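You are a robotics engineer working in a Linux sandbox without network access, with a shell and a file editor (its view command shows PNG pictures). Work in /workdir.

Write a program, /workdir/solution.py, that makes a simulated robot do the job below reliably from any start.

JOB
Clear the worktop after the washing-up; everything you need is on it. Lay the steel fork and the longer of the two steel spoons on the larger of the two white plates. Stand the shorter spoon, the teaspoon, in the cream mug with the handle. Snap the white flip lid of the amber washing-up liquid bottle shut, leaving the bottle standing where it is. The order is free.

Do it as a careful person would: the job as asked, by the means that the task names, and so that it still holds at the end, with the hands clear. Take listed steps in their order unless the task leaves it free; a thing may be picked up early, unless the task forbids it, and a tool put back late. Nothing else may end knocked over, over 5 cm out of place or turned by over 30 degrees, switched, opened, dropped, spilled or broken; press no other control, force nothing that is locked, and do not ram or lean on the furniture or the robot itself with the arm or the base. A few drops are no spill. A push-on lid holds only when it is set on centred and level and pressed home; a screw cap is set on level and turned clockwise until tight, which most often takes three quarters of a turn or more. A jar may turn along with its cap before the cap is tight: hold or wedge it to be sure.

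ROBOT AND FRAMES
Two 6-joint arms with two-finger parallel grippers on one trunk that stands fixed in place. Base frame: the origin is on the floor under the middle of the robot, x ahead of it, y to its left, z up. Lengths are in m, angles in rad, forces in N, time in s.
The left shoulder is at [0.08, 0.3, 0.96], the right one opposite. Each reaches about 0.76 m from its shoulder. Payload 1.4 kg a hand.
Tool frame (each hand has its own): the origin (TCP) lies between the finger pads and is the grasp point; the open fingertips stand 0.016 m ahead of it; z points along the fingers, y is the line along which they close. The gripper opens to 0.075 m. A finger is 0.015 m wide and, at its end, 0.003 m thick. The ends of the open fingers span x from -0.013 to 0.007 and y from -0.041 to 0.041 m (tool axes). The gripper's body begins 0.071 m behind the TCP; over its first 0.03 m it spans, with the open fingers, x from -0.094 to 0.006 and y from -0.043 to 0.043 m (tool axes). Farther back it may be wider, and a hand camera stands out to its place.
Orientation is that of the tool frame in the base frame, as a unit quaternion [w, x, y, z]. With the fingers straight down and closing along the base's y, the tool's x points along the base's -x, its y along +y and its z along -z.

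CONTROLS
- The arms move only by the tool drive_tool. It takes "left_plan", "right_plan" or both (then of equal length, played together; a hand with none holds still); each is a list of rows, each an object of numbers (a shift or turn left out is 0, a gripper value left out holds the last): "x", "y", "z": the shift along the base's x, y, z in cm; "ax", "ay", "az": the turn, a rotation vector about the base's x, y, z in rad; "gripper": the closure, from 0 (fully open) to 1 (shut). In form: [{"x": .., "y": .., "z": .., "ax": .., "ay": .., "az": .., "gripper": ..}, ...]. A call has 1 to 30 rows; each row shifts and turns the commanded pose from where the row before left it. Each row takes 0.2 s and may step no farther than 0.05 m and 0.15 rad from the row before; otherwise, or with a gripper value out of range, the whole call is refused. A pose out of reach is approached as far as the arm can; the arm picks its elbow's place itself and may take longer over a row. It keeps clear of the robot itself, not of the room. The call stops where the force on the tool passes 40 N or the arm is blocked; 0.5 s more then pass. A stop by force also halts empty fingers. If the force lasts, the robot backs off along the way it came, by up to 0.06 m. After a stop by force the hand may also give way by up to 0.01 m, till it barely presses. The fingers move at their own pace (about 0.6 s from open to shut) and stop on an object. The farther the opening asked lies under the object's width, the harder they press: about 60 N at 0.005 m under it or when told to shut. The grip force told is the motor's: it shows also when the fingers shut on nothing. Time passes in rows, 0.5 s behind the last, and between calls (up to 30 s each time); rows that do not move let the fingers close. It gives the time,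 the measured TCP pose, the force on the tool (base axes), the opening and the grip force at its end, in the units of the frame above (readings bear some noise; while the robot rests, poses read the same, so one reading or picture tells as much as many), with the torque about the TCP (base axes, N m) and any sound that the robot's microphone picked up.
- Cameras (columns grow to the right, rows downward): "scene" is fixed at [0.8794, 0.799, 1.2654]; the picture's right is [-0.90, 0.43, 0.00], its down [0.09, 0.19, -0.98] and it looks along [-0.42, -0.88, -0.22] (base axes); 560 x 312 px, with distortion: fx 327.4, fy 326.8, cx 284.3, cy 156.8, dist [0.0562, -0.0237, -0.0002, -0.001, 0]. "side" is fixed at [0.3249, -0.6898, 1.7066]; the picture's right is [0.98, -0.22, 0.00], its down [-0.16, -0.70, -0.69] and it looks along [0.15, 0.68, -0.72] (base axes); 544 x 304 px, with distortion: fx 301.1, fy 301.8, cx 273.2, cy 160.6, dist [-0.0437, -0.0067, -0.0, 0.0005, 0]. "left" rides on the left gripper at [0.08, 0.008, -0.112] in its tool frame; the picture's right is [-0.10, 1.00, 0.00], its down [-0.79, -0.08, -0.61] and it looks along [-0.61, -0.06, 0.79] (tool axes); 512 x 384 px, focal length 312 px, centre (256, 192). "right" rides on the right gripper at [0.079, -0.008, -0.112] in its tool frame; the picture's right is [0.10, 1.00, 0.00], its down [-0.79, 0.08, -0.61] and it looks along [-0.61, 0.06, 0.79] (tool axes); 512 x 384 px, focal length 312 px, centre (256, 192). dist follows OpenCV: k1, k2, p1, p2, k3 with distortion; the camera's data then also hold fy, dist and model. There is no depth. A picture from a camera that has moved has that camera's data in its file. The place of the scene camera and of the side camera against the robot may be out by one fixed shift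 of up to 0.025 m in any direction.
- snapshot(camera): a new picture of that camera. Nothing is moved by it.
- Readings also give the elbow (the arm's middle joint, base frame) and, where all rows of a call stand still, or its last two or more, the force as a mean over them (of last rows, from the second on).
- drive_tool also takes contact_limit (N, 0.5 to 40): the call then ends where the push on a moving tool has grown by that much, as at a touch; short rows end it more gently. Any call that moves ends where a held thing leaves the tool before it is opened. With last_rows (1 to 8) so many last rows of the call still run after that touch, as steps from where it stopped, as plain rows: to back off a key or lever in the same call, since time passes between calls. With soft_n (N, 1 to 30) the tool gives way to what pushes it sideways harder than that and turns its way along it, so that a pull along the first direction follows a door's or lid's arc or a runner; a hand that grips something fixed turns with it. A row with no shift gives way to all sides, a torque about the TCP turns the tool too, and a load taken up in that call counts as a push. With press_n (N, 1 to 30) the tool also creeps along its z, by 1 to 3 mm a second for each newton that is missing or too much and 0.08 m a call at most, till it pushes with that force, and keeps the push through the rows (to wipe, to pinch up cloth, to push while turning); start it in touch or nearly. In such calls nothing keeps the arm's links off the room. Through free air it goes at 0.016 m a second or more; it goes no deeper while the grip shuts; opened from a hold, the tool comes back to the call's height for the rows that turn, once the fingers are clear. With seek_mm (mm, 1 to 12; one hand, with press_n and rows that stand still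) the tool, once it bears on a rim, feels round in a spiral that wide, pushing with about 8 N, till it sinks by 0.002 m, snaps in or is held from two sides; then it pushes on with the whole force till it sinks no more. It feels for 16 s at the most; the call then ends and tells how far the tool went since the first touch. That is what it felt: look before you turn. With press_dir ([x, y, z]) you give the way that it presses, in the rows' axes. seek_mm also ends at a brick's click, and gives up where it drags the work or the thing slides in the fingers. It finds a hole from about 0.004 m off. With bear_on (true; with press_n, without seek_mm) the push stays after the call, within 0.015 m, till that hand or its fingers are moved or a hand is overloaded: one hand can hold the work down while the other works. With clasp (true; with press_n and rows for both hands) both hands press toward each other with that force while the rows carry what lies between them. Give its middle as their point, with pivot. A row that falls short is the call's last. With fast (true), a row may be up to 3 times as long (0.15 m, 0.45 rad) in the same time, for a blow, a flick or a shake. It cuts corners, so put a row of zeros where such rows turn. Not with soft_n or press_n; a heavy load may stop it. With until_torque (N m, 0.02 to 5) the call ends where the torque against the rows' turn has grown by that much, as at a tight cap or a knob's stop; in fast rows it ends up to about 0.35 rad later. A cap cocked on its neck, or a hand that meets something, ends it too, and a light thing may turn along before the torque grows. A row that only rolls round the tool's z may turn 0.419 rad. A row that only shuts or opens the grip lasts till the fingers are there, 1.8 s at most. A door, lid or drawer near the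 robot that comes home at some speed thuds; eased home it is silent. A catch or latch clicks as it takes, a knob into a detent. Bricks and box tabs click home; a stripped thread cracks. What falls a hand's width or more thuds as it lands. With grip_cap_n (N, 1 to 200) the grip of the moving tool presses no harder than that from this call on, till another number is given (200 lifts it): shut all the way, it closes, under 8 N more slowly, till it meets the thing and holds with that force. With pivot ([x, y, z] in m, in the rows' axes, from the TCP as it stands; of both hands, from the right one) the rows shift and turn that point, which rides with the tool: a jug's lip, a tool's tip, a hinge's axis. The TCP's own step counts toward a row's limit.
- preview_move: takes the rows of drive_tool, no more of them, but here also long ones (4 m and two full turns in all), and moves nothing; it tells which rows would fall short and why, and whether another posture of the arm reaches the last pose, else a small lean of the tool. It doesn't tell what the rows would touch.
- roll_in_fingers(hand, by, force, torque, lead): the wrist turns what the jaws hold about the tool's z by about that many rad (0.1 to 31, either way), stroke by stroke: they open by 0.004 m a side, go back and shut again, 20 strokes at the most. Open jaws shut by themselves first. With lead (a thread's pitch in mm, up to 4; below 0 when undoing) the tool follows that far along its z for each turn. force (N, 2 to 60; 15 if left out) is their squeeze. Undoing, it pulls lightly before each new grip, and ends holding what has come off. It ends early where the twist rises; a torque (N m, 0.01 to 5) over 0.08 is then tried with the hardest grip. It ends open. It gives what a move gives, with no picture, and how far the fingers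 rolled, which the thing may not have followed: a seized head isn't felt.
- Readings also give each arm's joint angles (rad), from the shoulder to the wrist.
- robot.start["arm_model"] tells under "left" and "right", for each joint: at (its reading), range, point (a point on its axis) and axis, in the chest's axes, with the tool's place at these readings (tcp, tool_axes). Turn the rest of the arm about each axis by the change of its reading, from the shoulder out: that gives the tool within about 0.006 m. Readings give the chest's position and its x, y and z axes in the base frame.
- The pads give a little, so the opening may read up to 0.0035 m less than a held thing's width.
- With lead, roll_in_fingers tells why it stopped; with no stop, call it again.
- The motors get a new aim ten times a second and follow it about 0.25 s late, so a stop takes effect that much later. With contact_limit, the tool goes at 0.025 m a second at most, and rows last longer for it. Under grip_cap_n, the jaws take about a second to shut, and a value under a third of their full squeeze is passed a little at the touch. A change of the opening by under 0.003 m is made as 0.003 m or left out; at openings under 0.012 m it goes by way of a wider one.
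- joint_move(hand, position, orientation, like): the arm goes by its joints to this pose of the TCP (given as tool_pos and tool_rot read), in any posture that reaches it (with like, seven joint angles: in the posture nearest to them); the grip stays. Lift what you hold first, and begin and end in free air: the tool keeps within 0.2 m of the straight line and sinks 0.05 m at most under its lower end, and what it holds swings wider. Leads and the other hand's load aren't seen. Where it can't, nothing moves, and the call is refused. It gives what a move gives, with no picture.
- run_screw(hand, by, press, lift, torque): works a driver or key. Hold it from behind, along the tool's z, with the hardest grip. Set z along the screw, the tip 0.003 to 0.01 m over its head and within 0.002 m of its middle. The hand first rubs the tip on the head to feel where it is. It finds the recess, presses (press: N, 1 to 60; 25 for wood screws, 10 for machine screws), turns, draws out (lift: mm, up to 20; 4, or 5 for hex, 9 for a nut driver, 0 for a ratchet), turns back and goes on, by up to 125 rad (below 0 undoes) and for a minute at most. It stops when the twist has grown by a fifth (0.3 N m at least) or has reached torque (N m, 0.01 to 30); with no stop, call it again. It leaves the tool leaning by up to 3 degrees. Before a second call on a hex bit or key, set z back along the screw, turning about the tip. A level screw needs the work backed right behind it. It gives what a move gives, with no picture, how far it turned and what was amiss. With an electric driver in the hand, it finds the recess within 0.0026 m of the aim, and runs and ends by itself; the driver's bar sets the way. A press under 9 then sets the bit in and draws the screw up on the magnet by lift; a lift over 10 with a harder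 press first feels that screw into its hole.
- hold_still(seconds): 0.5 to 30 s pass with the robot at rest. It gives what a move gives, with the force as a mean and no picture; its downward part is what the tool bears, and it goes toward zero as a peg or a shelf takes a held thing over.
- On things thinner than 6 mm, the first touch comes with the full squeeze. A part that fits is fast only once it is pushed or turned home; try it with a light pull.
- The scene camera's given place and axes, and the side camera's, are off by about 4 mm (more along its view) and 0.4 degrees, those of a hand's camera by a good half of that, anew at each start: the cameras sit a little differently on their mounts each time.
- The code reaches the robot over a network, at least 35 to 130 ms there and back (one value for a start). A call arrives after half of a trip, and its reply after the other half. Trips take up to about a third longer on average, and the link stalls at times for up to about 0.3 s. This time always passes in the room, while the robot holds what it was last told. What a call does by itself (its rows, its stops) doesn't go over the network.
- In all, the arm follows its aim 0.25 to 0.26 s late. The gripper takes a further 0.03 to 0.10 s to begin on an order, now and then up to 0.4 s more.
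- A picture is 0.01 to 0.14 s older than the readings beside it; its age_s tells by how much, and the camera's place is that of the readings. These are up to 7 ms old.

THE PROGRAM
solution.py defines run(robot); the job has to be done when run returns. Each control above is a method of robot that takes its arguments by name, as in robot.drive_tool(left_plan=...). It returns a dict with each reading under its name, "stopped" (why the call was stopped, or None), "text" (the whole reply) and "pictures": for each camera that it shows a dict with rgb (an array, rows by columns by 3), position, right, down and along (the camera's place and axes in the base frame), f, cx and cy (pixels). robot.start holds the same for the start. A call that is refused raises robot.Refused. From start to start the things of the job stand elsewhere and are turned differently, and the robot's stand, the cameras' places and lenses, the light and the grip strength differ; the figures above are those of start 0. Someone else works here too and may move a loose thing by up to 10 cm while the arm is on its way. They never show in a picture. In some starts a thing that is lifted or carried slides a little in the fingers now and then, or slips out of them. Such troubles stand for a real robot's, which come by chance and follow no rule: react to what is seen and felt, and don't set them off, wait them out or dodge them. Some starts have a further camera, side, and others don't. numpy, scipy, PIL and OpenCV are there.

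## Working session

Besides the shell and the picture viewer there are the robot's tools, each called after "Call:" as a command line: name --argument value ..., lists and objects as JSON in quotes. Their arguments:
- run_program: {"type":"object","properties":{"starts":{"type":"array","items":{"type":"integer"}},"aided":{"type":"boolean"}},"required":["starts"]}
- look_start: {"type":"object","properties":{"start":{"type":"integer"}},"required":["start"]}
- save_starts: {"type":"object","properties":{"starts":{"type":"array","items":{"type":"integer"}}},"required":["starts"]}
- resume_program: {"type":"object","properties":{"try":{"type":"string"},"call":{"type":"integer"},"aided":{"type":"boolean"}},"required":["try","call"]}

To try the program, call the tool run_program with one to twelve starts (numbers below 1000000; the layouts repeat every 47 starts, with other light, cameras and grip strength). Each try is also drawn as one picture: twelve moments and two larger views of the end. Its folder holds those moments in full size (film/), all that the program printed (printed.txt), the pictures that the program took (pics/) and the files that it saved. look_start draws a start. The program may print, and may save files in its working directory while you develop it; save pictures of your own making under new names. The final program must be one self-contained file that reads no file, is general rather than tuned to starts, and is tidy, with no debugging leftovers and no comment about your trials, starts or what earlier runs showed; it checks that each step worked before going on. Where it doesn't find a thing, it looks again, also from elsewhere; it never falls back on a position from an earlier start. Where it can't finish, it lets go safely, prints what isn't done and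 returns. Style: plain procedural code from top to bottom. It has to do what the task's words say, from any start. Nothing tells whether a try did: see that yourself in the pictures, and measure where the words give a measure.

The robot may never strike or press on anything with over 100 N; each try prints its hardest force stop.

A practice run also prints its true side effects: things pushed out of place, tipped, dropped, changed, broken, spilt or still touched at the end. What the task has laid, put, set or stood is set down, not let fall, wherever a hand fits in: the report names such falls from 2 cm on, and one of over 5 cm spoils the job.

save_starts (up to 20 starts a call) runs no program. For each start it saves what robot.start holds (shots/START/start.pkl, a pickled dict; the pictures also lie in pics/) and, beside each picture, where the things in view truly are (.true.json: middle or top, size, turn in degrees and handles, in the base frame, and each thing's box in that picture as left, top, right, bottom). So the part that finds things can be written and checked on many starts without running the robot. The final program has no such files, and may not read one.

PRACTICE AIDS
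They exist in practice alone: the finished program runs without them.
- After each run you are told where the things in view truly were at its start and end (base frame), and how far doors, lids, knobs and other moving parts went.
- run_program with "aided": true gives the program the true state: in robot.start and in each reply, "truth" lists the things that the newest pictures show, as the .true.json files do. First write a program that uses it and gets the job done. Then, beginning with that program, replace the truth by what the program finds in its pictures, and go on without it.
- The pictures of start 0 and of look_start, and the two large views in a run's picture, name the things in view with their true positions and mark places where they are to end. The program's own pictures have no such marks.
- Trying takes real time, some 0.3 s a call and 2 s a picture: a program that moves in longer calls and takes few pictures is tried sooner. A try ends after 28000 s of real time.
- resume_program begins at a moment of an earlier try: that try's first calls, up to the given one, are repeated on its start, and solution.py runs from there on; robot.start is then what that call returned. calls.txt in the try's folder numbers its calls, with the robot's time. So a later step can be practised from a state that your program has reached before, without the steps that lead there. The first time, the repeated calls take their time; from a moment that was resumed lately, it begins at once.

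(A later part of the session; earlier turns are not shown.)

Call:
run_program --starts '[36,83,65,60,49,54,67,57]' --aided true

```text
start 36: the program ran to its end; ended at 381 s after 215 calls; force stops 0; side effects: none; picture: runs/018_start36/film.png
truly, at the start (base frame, m): fork middle [0.605, 0.28, 0.911], turned 12.0 degrees; dinner plate middle [0.5, 0.067, 0.912], turned -90.0 degrees; spoon middle [0.407, 0.402, 0.909], turned 86.0 degrees; teaspoon middle [0.415, -0.153, 0.907], turned 90.0 degrees; mug top [0.483, -0.403, 0.907], turned -37.0 degrees; flip lid of the washing-up liquid middle [0.729, -0.016, 1.113], turned to 70.0 degrees (shut 0.0, open 150.0); mug middle [0.497, -0.414, 0.947], turned -37.0 degrees; spray bottle middle [0.5, 0.503, 1.035], turned -90.0 degrees; top drawer unit drawer middle [0.675, 0.29, 0.777], slid to 0.0 (shut 0.0, open 0.665); middle cupboard drawer middle [0.675, -0.27, 0.777], slid to 0.0 (shut 0.0, open 0.665); spray bottle trigger middle [0.5, 0.539, 1.125], turned to -0.0 degrees (shut 0.0, open 20.0); side plate middle [0.71, 0.455, 0.91], turned -90.0 degrees; sponge middle [0.71, 0.14, 0.916]; second drawer unit drawer middle [0.675, 0.29, 0.633], slid to 0.0 (shut 0.0, open 0.665)
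truly, at the end (base frame, m): fork middle [0.5, 0.09, 0.922], turned -15.0 degrees; dinner plate middle [0.5, 0.067, 0.912], turned -90.0 degrees; spoon middle [0.491, 0.035, 0.925], turned -15.0 degrees; teaspoon middle [0.489, -0.422, 0.97], turned 107.0 degrees; mug top [0.483, -0.403, 0.907], turned -37.0 degrees; flip lid of the washing-up liquid middle [0.743, -0.01, 1.101], turned to -0.0 degrees (shut 0.0, open 150.0); mug middle [0.497, -0.414, 0.947], turned -37.0 degrees; spray bottle middle [0.5, 0.503, 1.035], turned -90.0 degrees; spray bottle trigger middle [0.5, 0.539, 1.125], turned to -0.0 degrees (shut 0.0, open 20.0)
truly, parts that move: flip lid of the washing-up liquid turns from 0 (shut) to 150 (open) degrees: 70 at the start, -0 to 70 on the way, -0 at the end; top drawer unit drawer slides from 0 (shut) to 665 (open) mm: 0 at the start, 0 to 0 on the way, 0 at the end; middle cupboard drawer slides from 0 (shut) to 665 (open) mm: 0 at the start, 0 to 0 on the way, 0 at the end; spray bottle trigger turns from 0 (shut) to 20 (open) degrees: -0 at the start, -0 to -0 on the way, -0 at the end; second drawer unit drawer slides from 0 (shut) to 665 (open) mm: 0 at the start, 0 to 0 on the way, 0 at the end

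start 83: the program ran to its end; ended at 418 s after 245 calls; force stops 0; side effects: none; picture: runs/018_start83/film.png
truly, at the start (base frame, m): fork middle [0.605, 0.28, 0.911], turned 12.0 degrees; dinner plate middle [0.5, 0.067, 0.912], turned -90.0 degrees; spoon middle [0.407, 0.402, 0.909], turned 86.0 degrees; teaspoon middle [0.415, -0.153, 0.907], turned 90.0 degrees; mug top [0.483, -0.403, 0.907], turned -37.0 degrees; flip lid of the washing-up liquid middle [0.729, -0.016, 1.113], turned to 70.0 degrees (shut 0.0, open 150.0); mug middle [0.497, -0.414, 0.947], turned -37.0 degrees; spray bottle middle [0.5, 0.503, 1.035], turned -90.0 degrees; top drawer unit drawer middle [0.675, 0.29, 0.777], slid to 0.0 (shut 0.0, open 0.665); middle cupboard drawer middle [0.675, -0.27, 0.777], slid to 0.0 (shut 0.0, open 0.665); spray bottle trigger middle [0.5, 0.539, 1.125], turned to -0.0 degrees (shut 0.0, open 20.0); side plate middle [0.71, 0.455, 0.91], turned -90.0 degrees; sponge middle [0.71, 0.14, 0.916]; second drawer unit drawer middle [0.675, 0.29, 0.633], slid to 0.0 (shut 0.0, open 0.665)
truly, at the end (base frame, m): fork middle [0.496, 0.045, 0.923], turned 0.0 degrees; dinner plate middle [0.5, 0.067, 0.912], turned -90.0 degrees; spoon middle [0.492, 0.095, 0.921], turned -6.0 degrees; teaspoon middle [0.488, -0.42, 0.969], turned 94.0 degrees; mug top [0.483, -0.403, 0.907], turned -37.0 degrees; flip lid of the washing-up liquid middle [0.743, -0.01, 1.101], turned to -0.0 degrees (shut 0.0, open 150.0); mug middle [0.497, -0.414, 0.947], turned -37.0 degrees; spray bottle middle [0.5, 0.503, 1.035], turned -90.0 degrees; spray bottle trigger middle [0.5, 0.539, 1.125], turned to -0.0 degrees (shut 0.0, open 20.0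)
truly, parts that move: flip lid of the washing-up liquid turns from 0 (shut) to 150 (open) degrees: 70 at the start, -0 to 70 on the way, -0 at the end; top drawer unit drawer slides from 0 (shut) to 665 (open) mm: 0 at the start, 0 to 0 on the way, 0 at the end; middle cupboard drawer slides from 0 (shut) to 665 (open) mm: 0 at the start, 0 to 0 on the way, 0 at the end; spray bottle trigger turns from 0 (shut) to 20 (open) degrees: -0 at the start, -0 to -0 on the way, -0 at the end; second drawer unit drawer slides from 0 (shut) to 665 (open) mm: 0 at the start, 0 to 0 on the way, 0 at the end; tank lid turns from 0 (shut) to 160 (open) degrees: 141.2 at the start, 141.2 to 141.2 on the way, 141.2 at the end

start 65: the program ran to its end; ended at 355 s after 202 calls; force stops 0; side effects: none; picture: runs/018_start65/film.png
truly, at the start (base frame, m): fork middle [0.441, 0.265, 0.911], turned 79.0 degrees; dinner plate middle [0.514, -0.018, 0.912], turned 169.0 degrees; spoon middle [0.569, 0.271, 0.909], turned -78.0 degrees; teaspoon middle [0.505, -0.305, 0.907], turned 68.0 degrees; mug top [0.6, -0.468, 0.907], turned -34.0 degrees; flip lid of the washing-up liquid middle [0.746, -0.018, 1.113], turned to 70.0 degrees (shut 0.0, open 150.0); spray bottle middle [0.55, 0.453, 1.035], turned -90.0 degrees; mug middle [0.615, -0.478, 0.947], turned -34.0 degrees; spray bottle trigger middle [0.55, 0.489, 1.125], turned to -0.0 degrees (shut 0.0, open 20.0); middle cupboard drawer middle [0.725, -0.32, 0.777], slid to 0.0 (shut 0.0, open 0.665); top drawer unit drawer middle [0.725, 0.24, 0.777], slid to 0.0 (shut 0.0, open 0.665)
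truly, at the end (base frame, m): fork middle [0.524, -0.042, 0.924], turned 14.0 degrees; dinner plate middle [0.514, -0.018, 0.912], turned 169.0 degrees; spoon middle [0.51, 0.019, 0.921], turned -148.0 degrees; teaspoon middle [0.617, -0.476, 0.969], turned 154.0 degrees; mug top [0.6, -0.468, 0.907], turned -34.0 degrees; flip lid of the washing-up liquid middle [0.739, -0.004, 1.101], turned to -0.0 degrees (shut 0.0, open 150.0); spray bottle middle [0.55, 0.453, 1.035], turned -90.0 degrees; spray bottle trigger middle [0.55, 0.489, 1.125], turned to -0.0 degrees (shut 0.0, open 20.0); mug middle [0.615, -0.478, 0.947], turned -34.0 degrees
truly, parts that move: flip lid of the washing-up liquid turns from 0 (shut) to 150 (open) degrees: 70 at the start, -0 to 70 on the way, -0 at the end; spray bottle trigger turns from 0 (shut) to 20 (open) degrees: -0 at the start, -0 to -0 on the way, -0 at the end; middle cupboard drawer slides from 0 (shut) to 665 (open) mm: 0 at the start, 0 to 0 on the way, 0 at the end; top drawer unit drawer slides from 0 (shut) to 665 (open) mm: 0 at the start, 0 to 0 on the way, 0 at the end; second drawer unit drawer slides from 0 (shut) to 665 (open) mm: 0 at the start, 0 to 0 on the way, 0 at the end; tank lid turns from 0 (shut) to 160 (open) degrees: 141.2 at the start, 141.2 to 141.2 on the way, 141.2 at the end

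start 60: the program ran to its end; ended at 348 s after 192 calls; force stops 0; side effects: none; picture: runs/018_start60/film.png
truly, at the start (base frame, m): fork middle [0.525, 0.301, 0.911], turned -90.0 degrees; dinner plate middle [0.5, 0.067, 0.912], turned -90.0 degrees; spoon middle [0.414, 0.338, 0.909], turned -128.0 degrees; teaspoon middle [0.526, -0.129, 0.907], turned 1.0 degrees; mug top [0.437, -0.34, 0.907], turned 129.0 degrees; flip lid of the washing-up liquid middle [0.723, -0.026, 1.113], turned to 70.0 degrees (shut 0.0, open 150.0); mug middle [0.426, -0.326, 0.947], turned 129.0 degrees; spray bottle middle [0.5, 0.503, 1.035], turned -90.0 degrees; top drawer unit drawer middle [0.675, 0.29, 0.777], slid to 0.0 (shut 0.0, open 0.665); spray bottle trigger middle [0.5, 0.539, 1.125], turned to -0.0 degrees (shut 0.0, open 20.0); middle cupboard drawer middle [0.675, -0.27, 0.777], slid to 0.0 (shut 0.0, open 0.665); side plate middle [0.71, 0.455, 0.91], turned -90.0 degrees; sponge middle [0.71, 0.14, 0.916]; second drawer unit drawer middle [0.675, 0.29, 0.633], slid to 0.0 (shut 0.0, open 0.665)
truly, at the end (base frame, m): fork middle [0.513, 0.051, 0.922], turned -150.0 degrees; dinner plate middle [0.5, 0.067, 0.912], turned -90.0 degrees; spoon middle [0.504, 0.096, 0.921], turned -162.0 degrees; teaspoon middle [0.451, -0.318, 0.973], turned -140.0 degrees; mug top [0.437, -0.34, 0.907], turned 129.0 degrees; flip lid of the washing-up liquid middle [0.711, -0.018, 1.101], turned to -0.0 degrees (shut 0.0, open 150.0); mug middle [0.426, -0.326, 0.947], turned 129.0 degrees; spray bottle middle [0.5, 0.503, 1.035], turned -90.0 degrees; spray bottle trigger middle [0.5, 0.539, 1.125], turned to -0.0 degrees (shut 0.0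, open 20.0)
truly, parts that move: flip lid of the washing-up liquid turns from 0 (shut) to 150 (open) degrees: 70 at the start, -0 to 70.2 on the way, -0 at the end; top drawer unit drawer slides from 0 (shut) to 665 (open) mm: 0 at the start, 0 to 0 on the way, 0 at the end; spray bottle trigger turns from 0 (shut) to 20 (open) degrees: -0 at the start, -0 to -0 on the way, -0 at the end; middle cupboard drawer slides from 0 (shut) to 665 (open) mm: 0 at the start, 0 to 0 on the way, 0 at the end; second drawer unit drawer slides from 0 (shut) to 665 (open) mm: 0 at the start, 0 to 0 on the way, 0 at the end

start 49: the program ran to its end; ended at 367 s after 217 calls; force stops 0; side effects: none; picture: runs/018_start49/film.png
truly, at the start (base frame, m): fork middle [0.441, 0.251, 0.911], turned -86.0 degrees; dinner plate middle [0.439, 0.001, 0.912], turned -180.0 degrees; spoon middle [0.337, 0.297, 0.909], turned -91.0 degrees; teaspoon middle [0.401, -0.2, 0.907], turned 178.0 degrees; mug top [0.488, -0.472, 0.907], turned -101.0 degrees; flip lid of the washing-up liquid middle [0.679, -0.024, 1.113], turned to 70.0 degrees (shut 0.0, open 150.0); spray bottle middle [0.45, 0.453, 1.035], turned -90.0 degrees; spray bottle trigger middle [0.45, 0.489, 1.125], turned to -0.0 degrees (shut 0.0, open 20.0); mug middle [0.485, -0.49, 0.947], turned -101.0 degrees; side plate middle [0.66, 0.405, 0.91], turned -90.0 degrees; top drawer unit drawer middle [0.625, 0.24, 0.777], slid to 0.0 (shut 0.0, open 0.665); sponge middle [0.66, 0.09, 0.916]
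truly, at the end (base frame, m): fork middle [0.451, -0.02, 0.922], turned -164.0 degrees; dinner plate middle [0.439, 0.001, 0.912], turned -180.0 degrees; spoon middle [0.442, 0.028, 0.921], turned -163.0 degrees; teaspoon middle [0.499, -0.489, 0.97], turned 131.0 degrees; mug top [0.488, -0.472, 0.907], turned -101.0 degrees; flip lid of the washing-up liquid middle [0.664, -0.023, 1.101], turned to -0.0 degrees (shut 0.0, open 150.0); spray bottle middle [0.45, 0.453, 1.035], turned -90.0 degrees; spray bottle trigger middle [0.45, 0.489, 1.125], turned to -0.0 degrees (shut 0.0, open 20.0); mug middle [0.485, -0.49, 0.947], turned -101.0 degrees
truly, parts that move: flip lid of the washing-up liquid turns from 0 (shut) to 150 (open) degrees: 70 at the start, -0 to 70 on the way, -0 at the end; spray bottle trigger turns from 0 (shut) to 20 (open) degrees: -0 at the start, -0 to -0 on the way, -0 at the end; top drawer unit drawer slides from 0 (shut) to 665 (open) mm: 0 at the start, 0 to 0 on the way, 0 at the end; middle cupboard drawer slides from 0 (shut) to 665 (open) mm: 0 at the start, 0 to 0 on the way, 0 at the end; tank lid turns from 0 (shut) to 160 (open) degrees: 141.2 at the start, 141.2 to 141.2 on the way, 141.2 at the end

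start 54: the program ran to its end; ended at 402 s after 240 calls; force stops 0; side effects: none; picture: runs/018_start54/film.png
truly, at the start (base frame, m): fork middle [0.418, 0.325, 0.911], turned 90.0 degrees; dinner plate middle [0.471, 0.012, 0.912], turned -179.0 degrees; spoon middle [0.49, 0.28, 0.909], turned -90.0 degrees; teaspoon middle [0.441, -0.203, 0.907], turned 129.0 degrees; flip lid of the washing-up liquid middle [0.687, -0.041, 1.113], turned to 70.0 degrees (shut 0.0, open 150.0); mug middle [0.526, -0.387, 0.947], turned 127.0 degrees; spray bottle middle [0.5, 0.453, 1.035], turned -90.0 degrees; spray bottle trigger middle [0.5, 0.489, 1.125], turned to -0.0 degrees (shut 0.0, open 20.0); middle cupboard drawer middle [0.675, -0.32, 0.777], slid to 0.0 (shut 0.0, open 0.665); side plate middle [0.71, 0.405, 0.91], turned -90.0 degrees
truly, at the end (base frame, m): fork middle [0.467, 0.032, 0.923], turned 15.0 degrees; dinner plate middle [0.471, 0.012, 0.912], turned -179.0 degrees; spoon middle [0.485, -0.005, 0.921], turned -166.0 degrees; teaspoon middle [0.548, -0.404, 0.965], turned 158.0 degrees; mug top [0.537, -0.401, 0.907], turned 127.0 degrees; flip lid of the washing-up liquid middle [0.7, -0.049, 1.101], turned to -0.0 degrees (shut 0.0, open 150.0); spray bottle middle [0.5, 0.453, 1.035], turned -90.0 degrees; spray bottle trigger middle [0.5, 0.489, 1.125], turned to -0.0 degrees (shut 0.0, open 20.0); mug middle [0.526, -0.387, 0.947], turned 127.0 degrees
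truly, parts that move: flip lid of the washing-up liquid turns from 0 (shut) to 150 (open) degrees: 70 at the start, -0 to 70 on the way, -0 at the end; spray bottle trigger turns from 0 (shut) to 20 (open) degrees: -0 at the start, -0 to -0 on the way, -0 at the end; middle cupboard drawer slides from 0 (shut) to 665 (open) mm: 0 at the start, 0 to 0 on the way, 0 at the end; top drawer unit drawer slides from 0 (shut) to 665 (open) mm: 0 at the start, 0 to 0 on the way, 0 at the end; second drawer unit drawer slides from 0 (shut) to 665 (open) mm: 0 at the start, 0 to 0 on the way, 0 at the end; tank lid turns from 0 (shut) to 160 (open) degrees: 141.2 at the start, 141.2 to 141.2 on the way, 141.2 at the end

start 67: the program ran to its end; ended at 511 s after 287 calls; force stops 0; side effects: none; picture: runs/018_start67/film.png
truly, at the start (base frame, m): fork middle [0.664, 0.184, 0.911], turned 23.0 degrees; dinner plate middle [0.476, -0.023, 0.912], turned 90.0 degrees; spoon middle [0.459, 0.23, 0.909], turned 55.0 degrees; teaspoon middle [0.497, -0.317, 0.907], turned 85.0 degrees; mug top [0.468, -0.452, 0.907], turned -74.0 degrees; flip lid of the washing-up liquid middle [0.738, -0.137, 1.113], turned to 70.0 degrees (shut 0.0, open 150.0); mug middle [0.473, -0.469, 0.947], turned -74.0 degrees; spray bottle middle [0.5, 0.403, 1.035], turned -90.0 degrees; middle cupboard drawer middle [0.675, -0.37, 0.777], slid to 0.0 (shut 0.0, open 0.665); top drawer unit drawer middle [0.675, 0.19, 0.777], slid to 0.0 (shut 0.0, open 0.665); side plate middle [0.71, 0.355, 0.91], turned -90.0 degrees
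truly, at the end (base frame, m): fork middle [0.486, -0.049, 0.924], turned 15.0 degrees; dinner plate middle [0.476, -0.023, 0.912], turned 90.0 degrees; spoon middle [0.46, -0.002, 0.921], turned 14.0 degrees; teaspoon middle [0.485, -0.453, 0.968], turned 154.0 degrees; mug top [0.468, -0.452, 0.907], turned -74.0 degrees; flip lid of the washing-up liquid middle [0.746, -0.124, 1.101], turned to -0.0 degrees (shut 0.0, open 150.0); mug middle [0.473, -0.469, 0.947], turned -74.0 degrees; spray bottle middle [0.5, 0.403, 1.035], turned -90.0 degrees
truly, parts that move: flip lid of the washing-up liquid turns from 0 (shut) to 150 (open) degrees: 70 at the start, -0 to 70 on the way, -0 at the end; middle cupboard drawer slides from 0 (shut) to 665 (open) mm: 0 at the start, 0 to 0 on the way, 0 at the end; top drawer unit drawer slides from 0 (shut) to 665 (open) mm: 0 at the start, 0 to 0 on the way, 0 at the end; spray bottle trigger turns from 0 (shut) to 20 (open) degrees: -0 at the start, -0 to -0 on the way, -0 at the end; tank lid turns from 0 (shut) to 160 (open) degrees: 141.2 at the start, 141.2 to 141.2 on the way, 141.2 at the end

start 57: the program ran to its end; ended at 398 s after 244 calls; force stops 0; side effects: none; picture: runs/018_start57/film.png
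truly, at the start (base frame, m): fork middle [0.525, 0.351, 0.911], turned -90.0 degrees; dinner plate middle [0.476, 0.101, 0.912], turned 180.0 degrees; spoon middle [0.404, 0.47, 0.909], turned 100.0 degrees; teaspoon middle [0.544, -0.121, 0.907], turned 58.0 degrees; mug top [0.43, -0.29, 0.907], turned 147.0 degrees; flip lid of the washing-up liquid middle [0.725, 0.043, 1.113], turned to 70.0 degrees (shut 0.0, open 150.0); mug middle [0.415, -0.28, 0.947], turned 147.0 degrees; spray bottle middle [0.5, 0.553, 1.035], turned -90.0 degrees; spray bottle trigger middle [0.5, 0.589, 1.125], turned to -0.0 degrees (shut 0.0, open 20.0); side plate middle [0.71, 0.505, 0.91], turned -90.0 degrees; middle cupboard drawer middle [0.675, -0.22, 0.777], slid to 0.0 (shut 0.0, open 0.665)
truly, at the end (base frame, m): fork middle [0.487, 0.083, 0.923], turned -150.0 degrees; dinner plate middle [0.476, 0.101, 0.912], turned 180.0 degrees; spoon middle [0.455, 0.119, 0.921], turned 25.0 degrees; teaspoon middle [0.438, -0.273, 0.969], turned -119.0 degrees; mug top [0.43, -0.29, 0.907], turned 147.0 degrees; flip lid of the washing-up liquid middle [0.712, 0.051, 1.101], turned to -0.0 degrees (shut 0.0, open 150.0); mug middle [0.415, -0.28, 0.947], turned 147.0 degrees; spray bottle middle [0.5, 0.553, 1.035], turned -90.0 degrees; spray bottle trigger middle [0.5, 0.589, 1.125], turned to -0.0 degrees (shut 0.0, open 20.0)
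truly, parts that move: flip lid of the washing-up liquid turns from 0 (shut) to 150 (open) degrees: 70 at the start, -0 to 72.9 on the way, -0 at the end; spray bottle trigger turns from 0 (shut) to 20 (open) degrees: -0 at the start, -0 to -0 on the way, -0 at the end; middle cupboard drawer slides from 0 (shut) to 665 (open) mm: 0 at the start, 0 to 0 on the way, 0 at the end; top drawer unit drawer slides from 0 (shut) to 665 (open) mm: 0 at the start, 0 to 0 on the way, 0 at the end
```

```bash
cd /workdir && export OMP_NUM_THREADS=1 OPENBLAS_NUM_THREADS=1 && python anom.py 18; grep -h "^in mug" runs/01[678]*/dbg.txt | awk '{print $3}' | sort | tr '\n' ' '; echo; grep -hE "^note (fork|spoon).*\+[345] " runs/018*/dbg.txt | sed 's/.*\] \([0-9.]*\) v.*/\1/' | sort | tr '\n' ' '
```

```text
## 018_start36
== fork left H t30 b0 s-15 plate
  confirm fork v21 [4 0 0] seen 0.93 score -0.02
  == fork left H t20 b0 s-14 plate
== spoon left H t30 b0 s-10 plate
  confirm spoon v32 [ 2 3 -10] seen 0.93 score 0.39
## 018_start49
## 018_start54
== spoon left B t20 b-9 s-10 plate
  !!call 125 stopped in row 6 (left hand): the held thing left the tool; the commanded pose is now the measured one None
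  over c125 tipz 62 err [ 22 207 17] [-0.3 1. 52.2] F [0. 0. 0.] w 0.0 37.6
  inhand [-58 0 -52] 14 1.0
  == spoon left B t30 b-4 s-10 plate
  !!call 144 stopped in row 8 (left hand): the held thing left the tool; the commanded pose is now the measured one None
  MISSED c144 tipz 46 err [-1 2 46] [ 0.4 0.3 -0.1] F [ 0. 0. -0.] w 0.0 38.9
  == spoon left B t30 b-4 s-10 plate
## 018_start57
  == teaspoon right H t20 b-4 s8 None
  == teaspoon right B t-10 b0 s-17 mug
## 018_start60
  cap shift [ 0.001 -0.003 -0.004] 0.45 away -0.51
== fork left B t20 b-9 s-14 plate
  lifted c84 tipz 44 err [ 0 13 -2] [ 0.3 0.2 -0. ] F [-5. -1. -3.] w 0.0068 52.7
## 018_start65
== fork left H t40 b-4 s-15 plate
  inhand [8 0 3] 1 1.0
== spoon left H t0 b15 s10 plate
  confirm spoon v28 [ 11 -3 -21] seen 0.79 score 0.65
  inhand [-2 -3 7] 75 2.0
## 018_start67
  note fork [ 0.603 -0.302 4.747 0.001 0.045 1.63 ] 0.35 v0+12 truth [0.664, 0.184, 0.911] 23.0 0
  note fork [ 0.61 -0.297 4.758 0.001 0.045 1.63 ] 0.44 v12+3 truth [0.664, 0.184, 0.911] 23.0 0
  note fork [ 0.611 -0.287 4.753 0.001 0.045 1.63 ] 0.32 v12+4 truth [0.664, 0.184, 0.911] 23.0 0
  note fork [ 0.612 -0.307 -1.522 0.001 0.045 1.63 ] 0.35 v12+5 truth [0.664, 0.184, 0.911] 23.0 0
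  lid [54. 70.] 0.4 36
  lid [258. 5.] 0.53 41
  == teaspoon right H t0 b-4 s-12 None
  == teaspoon right B t-10 b0 s-17 mug
  confirm mug v60 [ 9 -3 0] seen 1.0 score 0.8
  confirm fork v68 [-2 -3 10] seen 0.96 score 0.34
## 018_start83
== spoon left H t30 b0 s-10 plate
  confirm spoon v29 [0 0 0] seen 0.59 score 0.04
  MISSED c122 tipz 17 err [-1 -9 17] [-0.2 -0. 0.2] F [-1. -2. 2.] w 0.0253 0.1
  == spoon left H t20 b-4 s-10 plate
== teaspoon right B t-10 b0 s-25 mug
  !!call 181 stopped in row 12 (right hand): the held thing left the tool; the commanded pose is now the measured one None
  over c181 tipz 113 err [-31 211 -79] [43.1 21.1 -6.3] F [1. 0. 0.] w 0.0 39.4
  inhand [ 10 47 -95] 5 32.0
  == teaspoon right B t-0 b0 s-16 mug
0.31 0.36 0.37 0.39 0.43 0.44 0.44 0.44 0.45 0.46 0.48 0.48 0.49 0.5 0.53 0.53 0.53 0.55 0.55 0.56 0.56 0.57 0.59 0.63 
0.32 0.35 0.44 0.54 0.62 0.68 0.68 0.69 0.72 0.72 0.73 0.76 0.77 0.81 0.81 0.82 0.82 0.84 0.86 0.86 0.86 0.87 0.87 0.88 0.9 0.91 0.91 0.93 0.94 0.96 1.01 1.06 
```

```bash
cd /workdir && cat src/p8_lid.py src/p3_solids.py; sed -n 1,139p src/p2_views.py
```

```text
# ---------------------------------------------------------------- the flip lid

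CAP_RADIUS, CAP_FOOT, CAP_TOP, LID_THICKNESS = 0.0157, 0.1845, 0.1955, 0.008
LID_LANDMARKS = np.array([[0, y, z] for y, z in ((-0.03, 0.235), (0, 0.235), (0.03, 0.235), (0, CAP_TOP),
                                                 (-0.04, 0.135), (0.04, 0.135), (0, 0.005))])
# The spot under the fingers that works the lid, and its ways: distance back from the cap's middle
# against the shutting direction, and height over the cap. A lid that shuts toward the arm is drawn.
PAD = np.array([0.0075, 0.0, 0.006])
SWEEP = [(0.05, 0.052), (0.05, 0.022), (0.034, 0.022), (0.018, 0.022), (0.0, 0.021)]
DRAW = [(0.024, 0.052), (0.024, 0.035), (0.016, 0.03), (0.008, 0.026), (0.0, 0.021)]


def cap_shift(view, bottle):
    """By how much, across the line of sight, a view shows the cap off its noted place, and how well."""
    towards = heading(view["place"][:2] - bottle[:2])
    shoulder = np.hypot(0.021 * np.sin(towards - bottle[2]), 0.016 * np.cos(towards - bottle[2]))
    arc = CAP_RADIUS * level(np.radians([-75, -40, -12, 12, 40, 75]))
    strokes = [pair + z * UP for pair in np.stack([arc[:-1], arc[1:]], 1) for z in (CAP_FOOT, CAP_TOP)]
    for side in (-1, 1):
        for line in ([[0, side * CAP_RADIUS, CAP_FOOT], [0, side * CAP_RADIUS, CAP_TOP]],
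                     [[0, side * shoulder, 0.172], [0, side * 0.0112, CAP_FOOT - 0.001]]):
            points = np.linspace(*line, 4)
            strokes.extend(np.stack([points[:-1], points[1:]], 1))
    probes = np.array([[[0.011, y, CAP_FOOT + z] for z in (-0.004, 0.004)] for y in (-0.007, 0, 0.007)])
    aside, lift = combinations(np.arange(-0.012, 0.0121, 0.0005), np.arange(-0.01, 0.0101, 0.0005))
    shifts = aside[:, None] * level(towards + np.pi / 2) + lift[:, None] * UP
    poses = np.column_stack([bottle[:2] + shifts[:, :2], 0 * lift + towards, lift, 0 * lift, 0 * lift])
    amber = sample(colour_map(view, "amber"), project(view, laid_at(probes, poses))).mean(1) @ [1, -1] / 255
    scores = 0.7 * edge_support([view], laid_at(np.array(strokes), poses), 1.0).mean(-1) + 0.3 * amber
    return shifts[scores.argmax()], scores.max()


def lid_scores(view, cap, settings):
    """How well a view shows the lid's silhouette at each setting of shutting direction and angle."""
    hinges = frame(cap, turn(settings[:, :1] * UP)) @ frame([-CAP_RADIUS, 0, 0])
    lids = hinges @ frame(np.zeros(3), turn(settings[:, 1:] * [0, -1.0, 0])) @ frame([CAP_RADIUS, 0, 0])
    ring = level(np.linspace(0, 2 * np.pi, 25))
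    eyes = carried(np.linalg.inv(lids), view["place"][None])[:, 0]
    outer = (eyes @ (ring[:-1] + ring[1:]).T > 0) != (eyes[:, 2:] > 0)
    rims = CAP_RADIUS * np.stack([ring[:-1], ring[1:]], 1) + LID_THICKNESS * outer[..., None, None] * UP
    strokes = carried(lids[:, None], rims)
    clear = strokes[..., 2].mean(-1) > cap[2] + 0.004
    return (edge_support([view], strokes, 1.0) * clear).sum(-1) / clear.sum(-1)


def read_lid(views, bottle):
    """The direction in which the lid shuts, the angle at which it stands, and how sure that is."""
    settings = np.radians(np.column_stack(combinations(np.arange(0, 360, 6), np.arange(0, 131, 5))))
    scores, count = np.zeros(len(settings)), 0
    for view in views:
        offset, fit = cap_shift(view, bottle)
        if fit > 0.33:
            scores += lid_scores(view, np.r_[bottle[:2], TOP + CAP_TOP] + offset, settings)
            count += 1
    global DBG; DBG = settings, scores / max(count, 1)  #DBG
    return *settings[scores.argmax()], scores.max() / max(count, 1)


def view_lid(job, hand):
    """Pictures of the bottle's top from two places with each hand, the given one last."""
    points = laid_at(LID_LANDMARKS, job["things"]["bottle"]["pose"] * [1, 1, 0, 0, 0, 0])
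    views = []
    for each in sorted(HANDS, key=hand.__eq__):
        make_way(job, each)
        set_width(job, each, 0)
        for _ in range(2):
            views.append(look_at(job, each, points, views, from_above=1))
    return views


def flat_tool(job, hand, pad, pitch):
    """A tool frame that has the pad under the fingers at a place and the fingers pitched down from
    level, as far as that is in reach; a pitch is kept the more, the greater it is."""
    out = heading(pad - job["arms"][hand]["points"][0])
    less, short = combinations(np.radians(np.arange(0, 20, 0.4)), np.arange(0, 0.021, 0.0003))
    axes = tool_axes(out, np.pi / 2 - pitch + less)
    tools = frame(pad - short[:, None] * level(out) - axes @ PAD, axes)
    beyond = np.maximum(0.08 - joints_for(job, hand, tools)[1], 0)
    return tools[np.argmin((0.7 + 12 * pitch) * less + 20 * short + 50 * beyond)]


def press_home(job, hand, cap, pitch):
    """Press ever harder on the lid till it clicks; stop at once if the fingers are not on it."""
    for count in range(24):
        pad = carried(tool_now(job, hand), PAD[None])[0] - cap
        dbg_lid(job, hand, "press", cap)  #DBG
        if job["clicked"] or pad[2] < LID_THICKNESS - 0.007 or norm(pad[:2]) > 0.02:
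            break
        depth = 0.003 if count < 9 else 0.007
        if not creep(job, hand, flat_tool(job, hand, cap + (pad[2] - depth) * UP, pitch)):
            break


def stroke_lid(job, hand, direction):
    """Sweep the lid down with the underside of the fingers and press it; tell whether it clicked."""
    bottle = job["things"]["bottle"]["pose"]
    cap = np.r_[bottle[:2], TOP + CAP_TOP]
    out = level(heading(cap - job["arms"][hand]["points"][0]))
    away = out @ level(direction)
    pitch = 0.04 + 0.08 * away
    ready = flat_tool(job, hand, cap - 0.12 * out + 0.042 * UP, 0.43)
    set_width(job, hand, 0.01)
    if not (travel(job, hand, ready) and settle(job, hand, ready, 0.012, 0.03)):
        return False
    offset, fit = cap_shift(look(job, hand), bottle)
    print("cap shift", offset.round(4), round(float(fit), 2), "away", round(float(away), 2))  #DBG
    if fit < 0.27:
        return False
    cap, job["clicked"] = cap + offset, False
    tools = [flat_tool(job, hand, cap - back * level(direction) + height * UP, pitch)
             for back, height in (SWEEP if away > -0.4 else DRAW)]
    going = follow(job, hand, joints_for(job, hand, tools[0][None])[0], 0.006)
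    for tool in tools:
        going = going and creep(job, hand, tool) and not job["clicked"] and settle(job, hand, tool, 0.003, 0.015)
        dbg_lid(job, hand, "way", cap)  #DBG
    if going:
        press_home(job, hand, cap, pitch)
    pad = carried(tool_now(job, hand), PAD[None])[0]
    follow(job, hand, joints_for(job, hand, np.array([
        flat_tool(job, hand, np.r_[pad[:2], cap[2] + 0.055], pitch), ready]))[0], 0.01)
    dbg_lid(job, hand, "back", cap)  #DBG
    return job["clicked"]


def shut_lid(job):
    """Snap the bottle's lid shut; tell whether it was heard to click and is seen to be shut."""
    direction, clicked = None, False
    for attempt in range(5):
        if not ("bottle" in job["things"] or survey(job, {"bottle"})):
            return False
        bottle = job["things"]["bottle"]
        hand = nearer_hand(job, bottle["pose"])
        views = view_lid(job, hand)
        if sum(confirm(job, "bottle", view) for view in views) < 3:
            find_again(job, hand, "bottle", bottle["pose"])
            continue
        seen_direction, angle, sureness = read_lid(views, bottle["pose"])
        print("lid", np.degrees([seen_direction, angle]).round(), round(float(sureness), 2), len(job["views"])); dbg_lidtruth(job)  #DBG
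        if clicked and angle < np.radians(20):
            return True
        if direction is None or angle > np.radians(30):
            direction = seen_direction
        if attempt < 4:
            clicked = stroke_lid(job, hand, direction) or clicked
    return False


# ---------------------------------------------------------------- finding plate, mug and bottles

ROLL_AXIS = 0.009
PLATE_RADIUS, PLATE_RIM = 0.135, 0.024
MUG_RADIUS, MUG_RIM, MUG_FLOOR = 0.04, 0.096, 0.007
BOTTLE_SECTIONS = [(0.015, 0.038, 0.026), (0.115, 0.038, 0.026), (0.128, 0.038, 0.026),
                   (0.14, 0.037, 0.025), (0.156, 0.032, 0.022), (0.172, 0.021, 0.016)]
# Colour and tint of each thing and points of its silhouette: angle from the side that faces the camera
# in degrees, height, and the long and the short radius there.
SILHOUETTES = {
    "plate": ("white", "lighter", [(a, PLATE_RIM, PLATE_RADIUS, PLATE_RADIUS) for a in range(0, 360, 10)]),
    "mug": ("cream", "yellower", [(a, MUG_RIM, MUG_RADIUS, MUG_RADIUS) for a in range(90, 271, 20)]
            + [(a, z, MUG_RADIUS, MUG_RADIUS) for a in (-80, 80) for z in (0.015, 0.04, 0.06, 0.085)]
            + [(a, 0.003, 0.038, 0.038) for a in range(-60, 61, 20)]),
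    "bottle": ("amber", "yellower", [(a, *section) for a in (-90, 90) for section in BOTTLE_SECTIONS]
               + [(a, 0.004, 0.037, 0.025) for a in (-40, 0, 40)])}
MUG_HANDLE = np.array([[0.058, 0, 0.03], [0.07, 0, 0.045], [0.072, 0, 0.06], [0.06, 0, 0.078]])
SPRAY_LABEL = np.array([[0.055 * np.sin(a), -0.029 * np.cos(a), z] for a in np.linspace(-1, 1, 7)
                        for z in (0.012, 0.022, 0.055, 0.094)])


def in_batches(score, settings):
    """The scores of many parameter sets, worked out a few hundred at a time."""
    return np.concatenate([score(some) for some in np.array_split(settings, len(settings) // 500 + 1)])


def climb(score, starts, steps, rounds):
    """Improve each of several parameter sets by trying steps in one or two parameters at a time."""
    moves = np.stack(combinations(*[[0, -1, 1] if step else [0] for step in steps]), -1)
    moves = moves[np.abs(moves).sum(-1) <= 2] * steps
    for _ in range(rounds):
        tried = starts[:, None] + moves
        scores = in_batches(score, tried.reshape(-1, len(steps))).reshape(len(starts), -1)
        starts = tried[np.arange(len(starts)), scores.argmax(-1)]
        if not scores.argmax(-1).any():
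            break
    return starts, scores.max(-1)


def laid_at(points, poses):
    """Points of a thing at poses of x, y, heading, lift, slope and roll, in the base frame."""
    x, y, facing, lift, slope, roll = (np.float32(column).reshape(column.shape + (1,) * (points.ndim - 1))
                                       for column in np.moveaxis(poses, -1, 0))
    along, across, height = np.moveaxis(np.float32(points - ROLL_AXIS * UP), -1, 0)
    across, height = across * np.cos(roll) - height * np.sin(roll), across * np.sin(roll) + height * np.cos(roll)
    cos, sin = np.cos(facing), np.sin(facing)
    return np.stack([x + along * cos - across * sin, y + along * sin + across * cos,
                     TOP + ROLL_AXIS + lift + height + slope * along], -1)


def flat_poses(places, facings):
    return np.column_stack([places[:, :2], facings, np.zeros((len(places), 3))])


def colour_share(views, colour, points):
    """How often each point is seen in a colour, near views counting most; 0 where none sees it."""
    total, weight = 0, 1.0
    for view in views:
        pixels, nearness = project(view, points), norm(points - np.float32(view["place"])) ** -2
        total += nearness * sample(colour_map(view, colour), pixels)
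        weight += nearness * sample(view["free"], pixels)
    return total / weight


def silhouette_scores(views, name, poses, band, by_tint=False):
    """How much of a thing's silhouette has its colour or tint inside and not outside, at each pose."""
    colour = SILHOUETTES[name][1 if by_tint else 0]
    angle, height, long, short = np.transpose(SILHOUETTES[name][2])
    middles, total, weight = laid_at(height[:, None] * UP, poses), 0, 1.0
    for view in views:
        sight = view["place"] - middles[:, :1]
        from_below = (TOP + height > view["place"][2]) & (angle > 90)
        out = heading(sight) + np.radians(np.where(from_below, 180 - angle, angle))
        radius = np.hypot(long * np.cos(out - poses[:, 2:3]), short * np.sin(out - poses[:, 2:3]))
        inner, outer = (project(view, middles + (radius + step)[..., None] * level(out))
                        for step in (-band, band))
        seen = (sample(view["free"], inner) & sample(view["free"], outer) == 255) / norm(sight) ** 2
        inside, outside = sample(colour_map(view, colour), np.stack([inner, outer])) / 255
        total += seen * np.clip(inside - outside, -1, 1)
        weight += seen
    return (total / weight).mean(-1)


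def poses_near(near, reach, facings):
    """Poses on a centimetre grid within reach of a place."""
    spots = map_points(TOP, 0.01).reshape(-1, 3)[:, :2]
    spots = spots[norm(spots - near[:2]) < reach]
    pick, facing = combinations(np.arange(len(spots)), facings)
    return flat_poses(spots[pick], facing)


def refine_solid(views, name, poses, by_tint=False):
    """The best poses near the given ones, and their scores."""
    for band in (0.006, 0.003, 0.002):
        steps = band / 3 * np.array([1, 1, 100 * (name == "bottle"), 0, 0, 0])
        poses, scores = climb(lambda tried: silhouette_scores(views, name, tried, band, by_tint), poses, steps, 8)
    return poses, scores


def find_solid(views, name, near, reach):
    """The pose within reach of a place at which a thing's silhouette fits best, and its score."""
    poses = poses_near(near, reach, np.radians([0, 60, 120] if name == "bottle" else [0]))
    best = np.argsort(-in_batches(lambda some: silhouette_scores(views, name, some, 0.01), poses))[:8]
    poses, scores = refine_solid(views, name, poses[best])
    return poses[scores.argmax()], scores.max()


def find_mug_handle(views, mug):
    """The places round the mug that its handle may take up, as far as the views tell."""
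    poses = mug + np.linspace(0, 2 * np.pi, 48, endpoint=False)[:, None] * [0, 0, 1, 0, 0, 0]
    handles = laid_at(MUG_HANDLE, poses)
    shares = colour_share(views, "cream", handles).mean(-1)
    return handles[shares >= 0.8 * shares.max(), -1]


def find_spray(views):
    """Pose of the spray bottle, known by its teal label, and its score."""
    def scores_at(tried):
        return colour_share(views, "teal", laid_at(SPRAY_LABEL, tried)).mean(-1)
    poses = poses_near(np.zeros(2), 2.0, np.radians([-135, -90, -45]))
    best = in_batches(scores_at, poses).argmax()
    poses, scores = climb(scores_at, poses[[best]], [0.003, 0.003, 0.1, 0, 0, 0], 8)
    return poses[0], scores[0]

# ---------------------------------------------------------------- pictures and their true poses

MAP_CORNER = np.array([0.26, -0.8])
MAP_SIZE = (0.6, 1.6)
PATCH = 20
FREE_ROWS = 290
FINGER_CORNERS = np.array([[0.007, -0.001, 0.018], [0.007, 0.004, 0.018], [-0.013, 0.0, 0.018],
                           [0.01, 0.022, -0.045], [0.01, 0.024, -0.07], [0.01, -0.001, -0.07],
                           [-0.09, -0.001, -0.04]])


def project(view, points):
    seen = (points - view["place"].astype(points.dtype)) @ view["axes"].astype(points.dtype)
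    return view["centre"] + view["f"] * seen[..., :2] / np.maximum(seen[..., 2:], 1e-3)


def rays(view, pixels):
    flat = (np.asarray(pixels, float) - view["centre"]) / view["f"]
    return np.concatenate([flat, np.ones_like(flat[..., :1])], -1) @ view["axes"].T


def onto_level(view, pixels, height):
    ways = rays(view, pixels)
    return view["place"] + ways * (height - view["place"][2]) / ways[..., 2:]


def sample(image, pixels):
    """Bilinear values of an image at any array of pixels, zero outside it."""
    flat = np.asarray(pixels, np.float32).reshape(-1, 2)
    padded = np.concatenate([flat, np.zeros((-len(flat) % 1024, 2), np.float32)])
    values = cv2.remap(image, padded.reshape(-1, 1024, 2), None, cv2.INTER_LINEAR)
    return values.reshape(len(padded), -1)[:len(flat)].reshape(pixels.shape[:-1] + image.shape[2:])


def map_points(height, cell):
    """A level grid of points over the worktop."""
    x, y = (np.float32(corner + cell * np.arange(round(size / cell))) for corner, size in zip(MAP_CORNER, MAP_SIZE))
    return np.dstack(np.broadcast_arrays(x[:, None], y, np.float32(height)))


def brightness(view):
    return np.log(cv2.cvtColor(view["rgb"], cv2.COLOR_RGB2GRAY).astype(np.float32) + 10)


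def free_of_fingers(arm, view, width):
    """Mask of the pixels that the hand's own fingers leave free."""
    mask = np.full(view["rgb"].shape[:2], 255, np.uint8)
    mounted = dict(view, place=arm["camera"], axes=arm["camera_axes"])
    for side in (-1, 1):
        corners = project(mounted, (FINGER_CORNERS + [0, width / 2, 0]) * [1, side, 1])
        cv2.fillConvexPoly(mask, cv2.convexHull(corners.astype(np.int32)), 0)
    mask[-1] = 0
    return cv2.erode(mask, np.ones((11, 11), np.uint8))


def speckle(view):
    """The worktop's fine texture as seen from above, in millimetre cells; zero where unseen."""
    points = map_points(TOP, 0.001)
    pixels = project(view, points)
    shade = sample(brightness(view), pixels)
    coarseness = ((points - view["place"]) ** 2).sum(-1) / (view["place"][2] - TOP) / view["f"]
    bare = (sample(view["free"], pixels) == 255) & (coarseness < 0.003)
    if bare.any():
        bare &= cv2.GaussianBlur(shade, (0, 0), 2) < np.percentile(shade[bare], 20) + 0.55
    bare = cv2.erode(bare.astype(np.uint8), np.ones((15, 15), np.uint8))
    grain = cv2.GaussianBlur(shade, (0, 0), 0.8) - cv2.GaussianBlur(shade, (0, 0), 3)
    view["speckle"] = (np.clip(800 * grain, -120, 120) * bare).astype(np.int8)
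    view["patches"] = cv2.blur(255 * bare, (2 * PATCH, 2 * PATCH))[::25, ::25] > 180


def match_speckle(new, old, reach):
    """Pixels of two views that show the same spots of the worktop."""
    cells, wide = [], PATCH + reach
    for i, j in 25 * np.argwhere(new["patches"] & old["patches"]):
        area = old["speckle"][max(i - wide, 0):i + wide + 1, max(j - wide, 0):j + wide + 1]
        if area.shape != (2 * wide + 1,) * 2:
            continue
        area = area.astype(np.float32)
        patch = new["speckle"][i - PATCH:i + PATCH + 1, j - PATCH:j + PATCH + 1].astype(np.float32)
        fit = cv2.matchTemplate(area, patch, cv2.TM_CCORR)
        fit /= np.linalg.norm(patch) * np.linalg.norm(area[reach:-reach, reach:-reach]) + 1
        u, v = np.unravel_index(fit.argmax(), fit.shape)
        if not (0 < u < 2 * reach and 0 < v < 2 * reach):
            continue
        peak, before, after = fit[u, v], fit[[u - 1, u], [v, v - 1]], fit[[u + 1, u], [v, v + 1]]
        fit[max(u - 4, 0):u + 5, max(v - 4, 0):v + 5] = 0
        if peak > max(0.3, 1.5 * fit.max()):
            fine = 0.5 * (before - after) / (before + after - 2 * peak - 1e-9)
            cells.append([[i, j], [i + u - reach + fine[0], j + v - reach + fine[1]]])
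    spots = np.insert(MAP_CORNER + 0.001 * np.reshape(cells, (-1, 2, 2)), 2, TOP, axis=2)
    return project(new, spots[:, 0]), project(old["mapped"], spots[:, 1])


def place_camera(job, view):
    arm = job["arms"][view["hand"]]
    axes = turn(view["error"][3:]) @ view["read"][1]
    view["tool"] = view["read"][0] + view["error"][:3]
    view["place"], view["axes"] = view["tool"] + axes @ arm["camera"], axes @ arm["camera_axes"]


def tie_equations(first, second, pixels, others):
    """Misfit of matched pixels, in standard deviations, and its slope by both views' errors."""
    spots = onto_level(first, pixels, TOP)
    ways, seen = spots - first["place"], (spots - second["place"]) @ second["axes"]
    lens = np.dstack([np.tile(np.eye(2), (len(seen), 1, 1)), -seen[:, :2] / seen[:, 2:]])
    lens = second["f"] / seen[:, 2, None, None] * lens @ second["axes"].T
    along = lens @ (np.eye(3) - (ways / ways[:, 2:])[:, :, None] * UP)
    slope = np.dstack([along, -along @ cross_matrix(spots - first["tool"]),
                       -lens, lens @ cross_matrix(spots - second["tool"])])
    noise = 0.35 * np.hypot(1, norm(ways) / norm(seen))[:, None]
    return (project(second, spots) - others) / noise, slope / noise[:, :, None]


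def error_prior(job):
    """Inverse covariance of the errors of all views."""
    views = job["views"]
    modes, joints = (np.array([view[key] for view in views]) for key in ("modes", "joints"))
    same_arm = np.array([[a["hand"] == b["hand"] for b in views] for a in views])
    shared = np.einsum("aik,bjk->abij", modes, modes)
    shared += local_error(joints, joints)[..., None] * np.eye(6)
    cover = (shared * same_arm[..., None, None]).transpose(0, 2, 1, 3).reshape(6 * len(views), -1)
    return np.linalg.inv(cover + np.diag(np.tile(np.repeat([0.0005, 0.002], 3) ** 2, len(views))))


def adjust(job):
    """Fit the errors of all views to their ties, and each arm's faults to those errors."""
    views, prior = job["views"], error_prior(job)
    errors = np.concatenate([view["error"] for view in views])
    for tolerance in (30, 10, 4, 2):
        normal, pull = prior.copy(), prior @ errors
        for a, b, pixels, others in job["ties"]:
            misfit, slope = tie_equations(views[a], views[b], pixels, others)
            weighted = (slope / (1 + (norm(misfit) / tolerance) ** 2)[:, None, None]).reshape(-1, 12)
            both = np.r_[6 * a:6 * a + 6, 6 * b:6 * b + 6]
            normal[np.ix_(both, both)] += weighted.T @ slope.reshape(-1, 12)
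            pull[both] += weighted.T @ misfit.ravel()
        errors = errors - np.linalg.solve(normal, pull)
        for view, error in zip(views, errors.reshape(-1, 6)):
```

```bash
cd /workdir && export OMP_NUM_THREADS=1 OPENBLAS_NUM_THREADS=1 && head -16 runs/018_start67/dbg.txt | tr -s ' ' | cut -c1-150; cat t36.py; cat t5.py
```

```text
note plate [ 0.478 -0.022 0. 0. 0. 0. ] 0.56 v0+12 truth [0.476, -0.023, 0.912] 90.0 0
note mug [ 0.458 -0.447 0. 0. 0. 0. ] 0.48 v0+12 truth [0.473, -0.469, 0.947] -74.0 0
note bottle [ 0.735 -0.127 0.681 0. 0. 0. ] 0.36 v0+12
note spray [ 0.497 0.4 -1.471 0. 0. 0. ] 0.82 v0+12 truth [0.5, 0.403, 1.035] -90.0 0
note spoon [ 0.454 0.231 0.96 -0. 0. -0.028] 0.68 v0+12 truth [0.459, 0.23, 0.909] 55.0 0
note teaspoon [ 0.494 -0.316 1.444 -0. 0. -0.06 ] 0.74 v0+12 truth [0.497, -0.317, 0.907] 85.0 0
note fork [ 0.603 -0.302 4.747 0.001 0.045 1.63 ] 0.35 v0+12 truth [0.664, 0.184, 0.911] 23.0 0
note fork [ 0.61 -0.297 4.758 0.001 0.045 1.63 ] 0.44 v12+3 truth [0.664, 0.184, 0.911] 23.0 0
note fork [ 0.611 -0.287 4.753 0.001 0.045 1.63 ] 0.32 v12+4 truth [0.664, 0.184, 0.911] 23.0 0
note fork [ 0.612 -0.307 -1.522 0.001 0.045 1.63 ] 0.35 v12+5 truth [0.664, 0.184, 0.911] 23.0 0
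note fork [0.66 0.187 0.409 0. 0. 0. ] 0.55 v0+29 truth [0.664, 0.184, 0.911] 23.0 0
note fork [0.663 0.186 0.402 0. 0. 0. ] 0.86 v29+3 truth [0.664, 0.184, 0.911] 23.0 0
 confirm bottle v35 [ 9 5 -1100] seen 1.0 score 0.79
 confirm bottle v35 [ 4 -1 -100] seen 1.0 score 0.83
 confirm bottle v35 [ 0 -1 -33] seen 1.0 score 0.84
 confirm bottle v35 [-1 1 0] seen 1.0 score 0.81
from off import *
import off
ims=[]
for run,a,t,roll in (('015_start19',25,[.509,-.156,28],0),):
    job=replay('runs/'+run,70);V=job['views'][a:a+3];job['things']={};map_worktop(job,job['views'][:12]);job['things']['plate']={'pose':find_solid(job['views'][:12],'plate',*ANYWHERE)[0]}
    q,r=find_piece(job,V,'fork',np.array(t[:2])+.02,.22);P,S=off.DBG
    tp,ts=refine_piece(job,V,'fork',np.array([[t[0],t[1],np.radians(t[2]),0,0,s*roll] for s in(1,-1)]),(1.,1.,.6));k=ts.argmax()
    print(run,q,round(float(r),2),piece_scores(job,V,'fork',q[None],.6),apartness(job,V,'fork',q[None]),'| true',tp[k],ts[k],apartness(job,V,'fork',tp)[k])
    print(np.c_[P,S,apartness(job,V,'fork',P)][np.argsort(-S)[:5]])
    for v in V:
        im=cv2.resize(v['rgb'][:,:,::-1].copy(),None,fx=3,fy=3,interpolation=cv2.INTER_CUBIC);px=project(v,laid_at(outline(PROFILES['fork']),q))*3+1
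        for x,y in px: cv2.circle(im,tuple(int(u) for u in x),2,(0,0,255),-1)
        c=px.reshape(-1,2).mean(0).astype(int);im=cv2.copyMakeBorder(im,600,600,600,600,cv2.BORDER_CONSTANT)[c[1]+240:c[1]+960,c[0]:c[0]+1200];ims.append(cv2.resize(im,(450,270),interpolation=cv2.INTER_AREA))
cv2.imwrite('v/a.png',np.vstack([np.hstack(ims[i:i+3]) for i in range(0,len(ims),3)]))
from off import *
import off
def tpose(t): return np.array([*t['centre'][:2],np.radians(t["yaw"]),0,0,0])
def one(run):
    n=14 if '006' in run else 12
    job=replay(run) if n==14 else replay(run,12);V=job['views'][:n];T=truth(run);o=run[5:].replace('start','');t0=time.time()
    job['things']={'plate':{'pose':find_solid(V,'plate',*ANYWHERE)[0]}};map_worktop(job,V);o+=f" front {mm(job['front']-T['spray bottle']['centre'][0]+.13)}"
    for n in sorted(PROFILES,key=lambda n:-refine_piece(job,V,n,tpose(T[n])[None])[1][0]):
        p,s=find_piece(job,V,n,*ANYWHERE);tp=tpose(T[n]);P,S=off.DBG
        q,r=refine_piece(job,V,n,tp[None]);a=apartness(job,V,n,q)[0];job['things'][n]={'pose':q[0]}
        S=S*(norm(P[:,:2]-tp[:2])>.05);e=norm((p-tp)[:2])*1000;d=np.degrees(wrap(p[2]-tp[2]))
        o+=f" | {n[0]} {'BAD ' if e>15 or abs(d)>8 or abs(p[5])>1 else ''}{e:.0f} {s:.2f} [{r[0]:.2f}*{a:.2f}] ({S.max():.2f})"
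    return o+f' {time.time()-t0:.0f}s'
if __name__=='__main__':
  from multiprocessing import Pool
  R=sum((runs(int(a)) if a.isdigit() else ['runs/'+a.replace('_','_start')] for a in sys.argv[1:]),[])
  for o in Pool(2).imap(one,R): print(o,flush=True)
```

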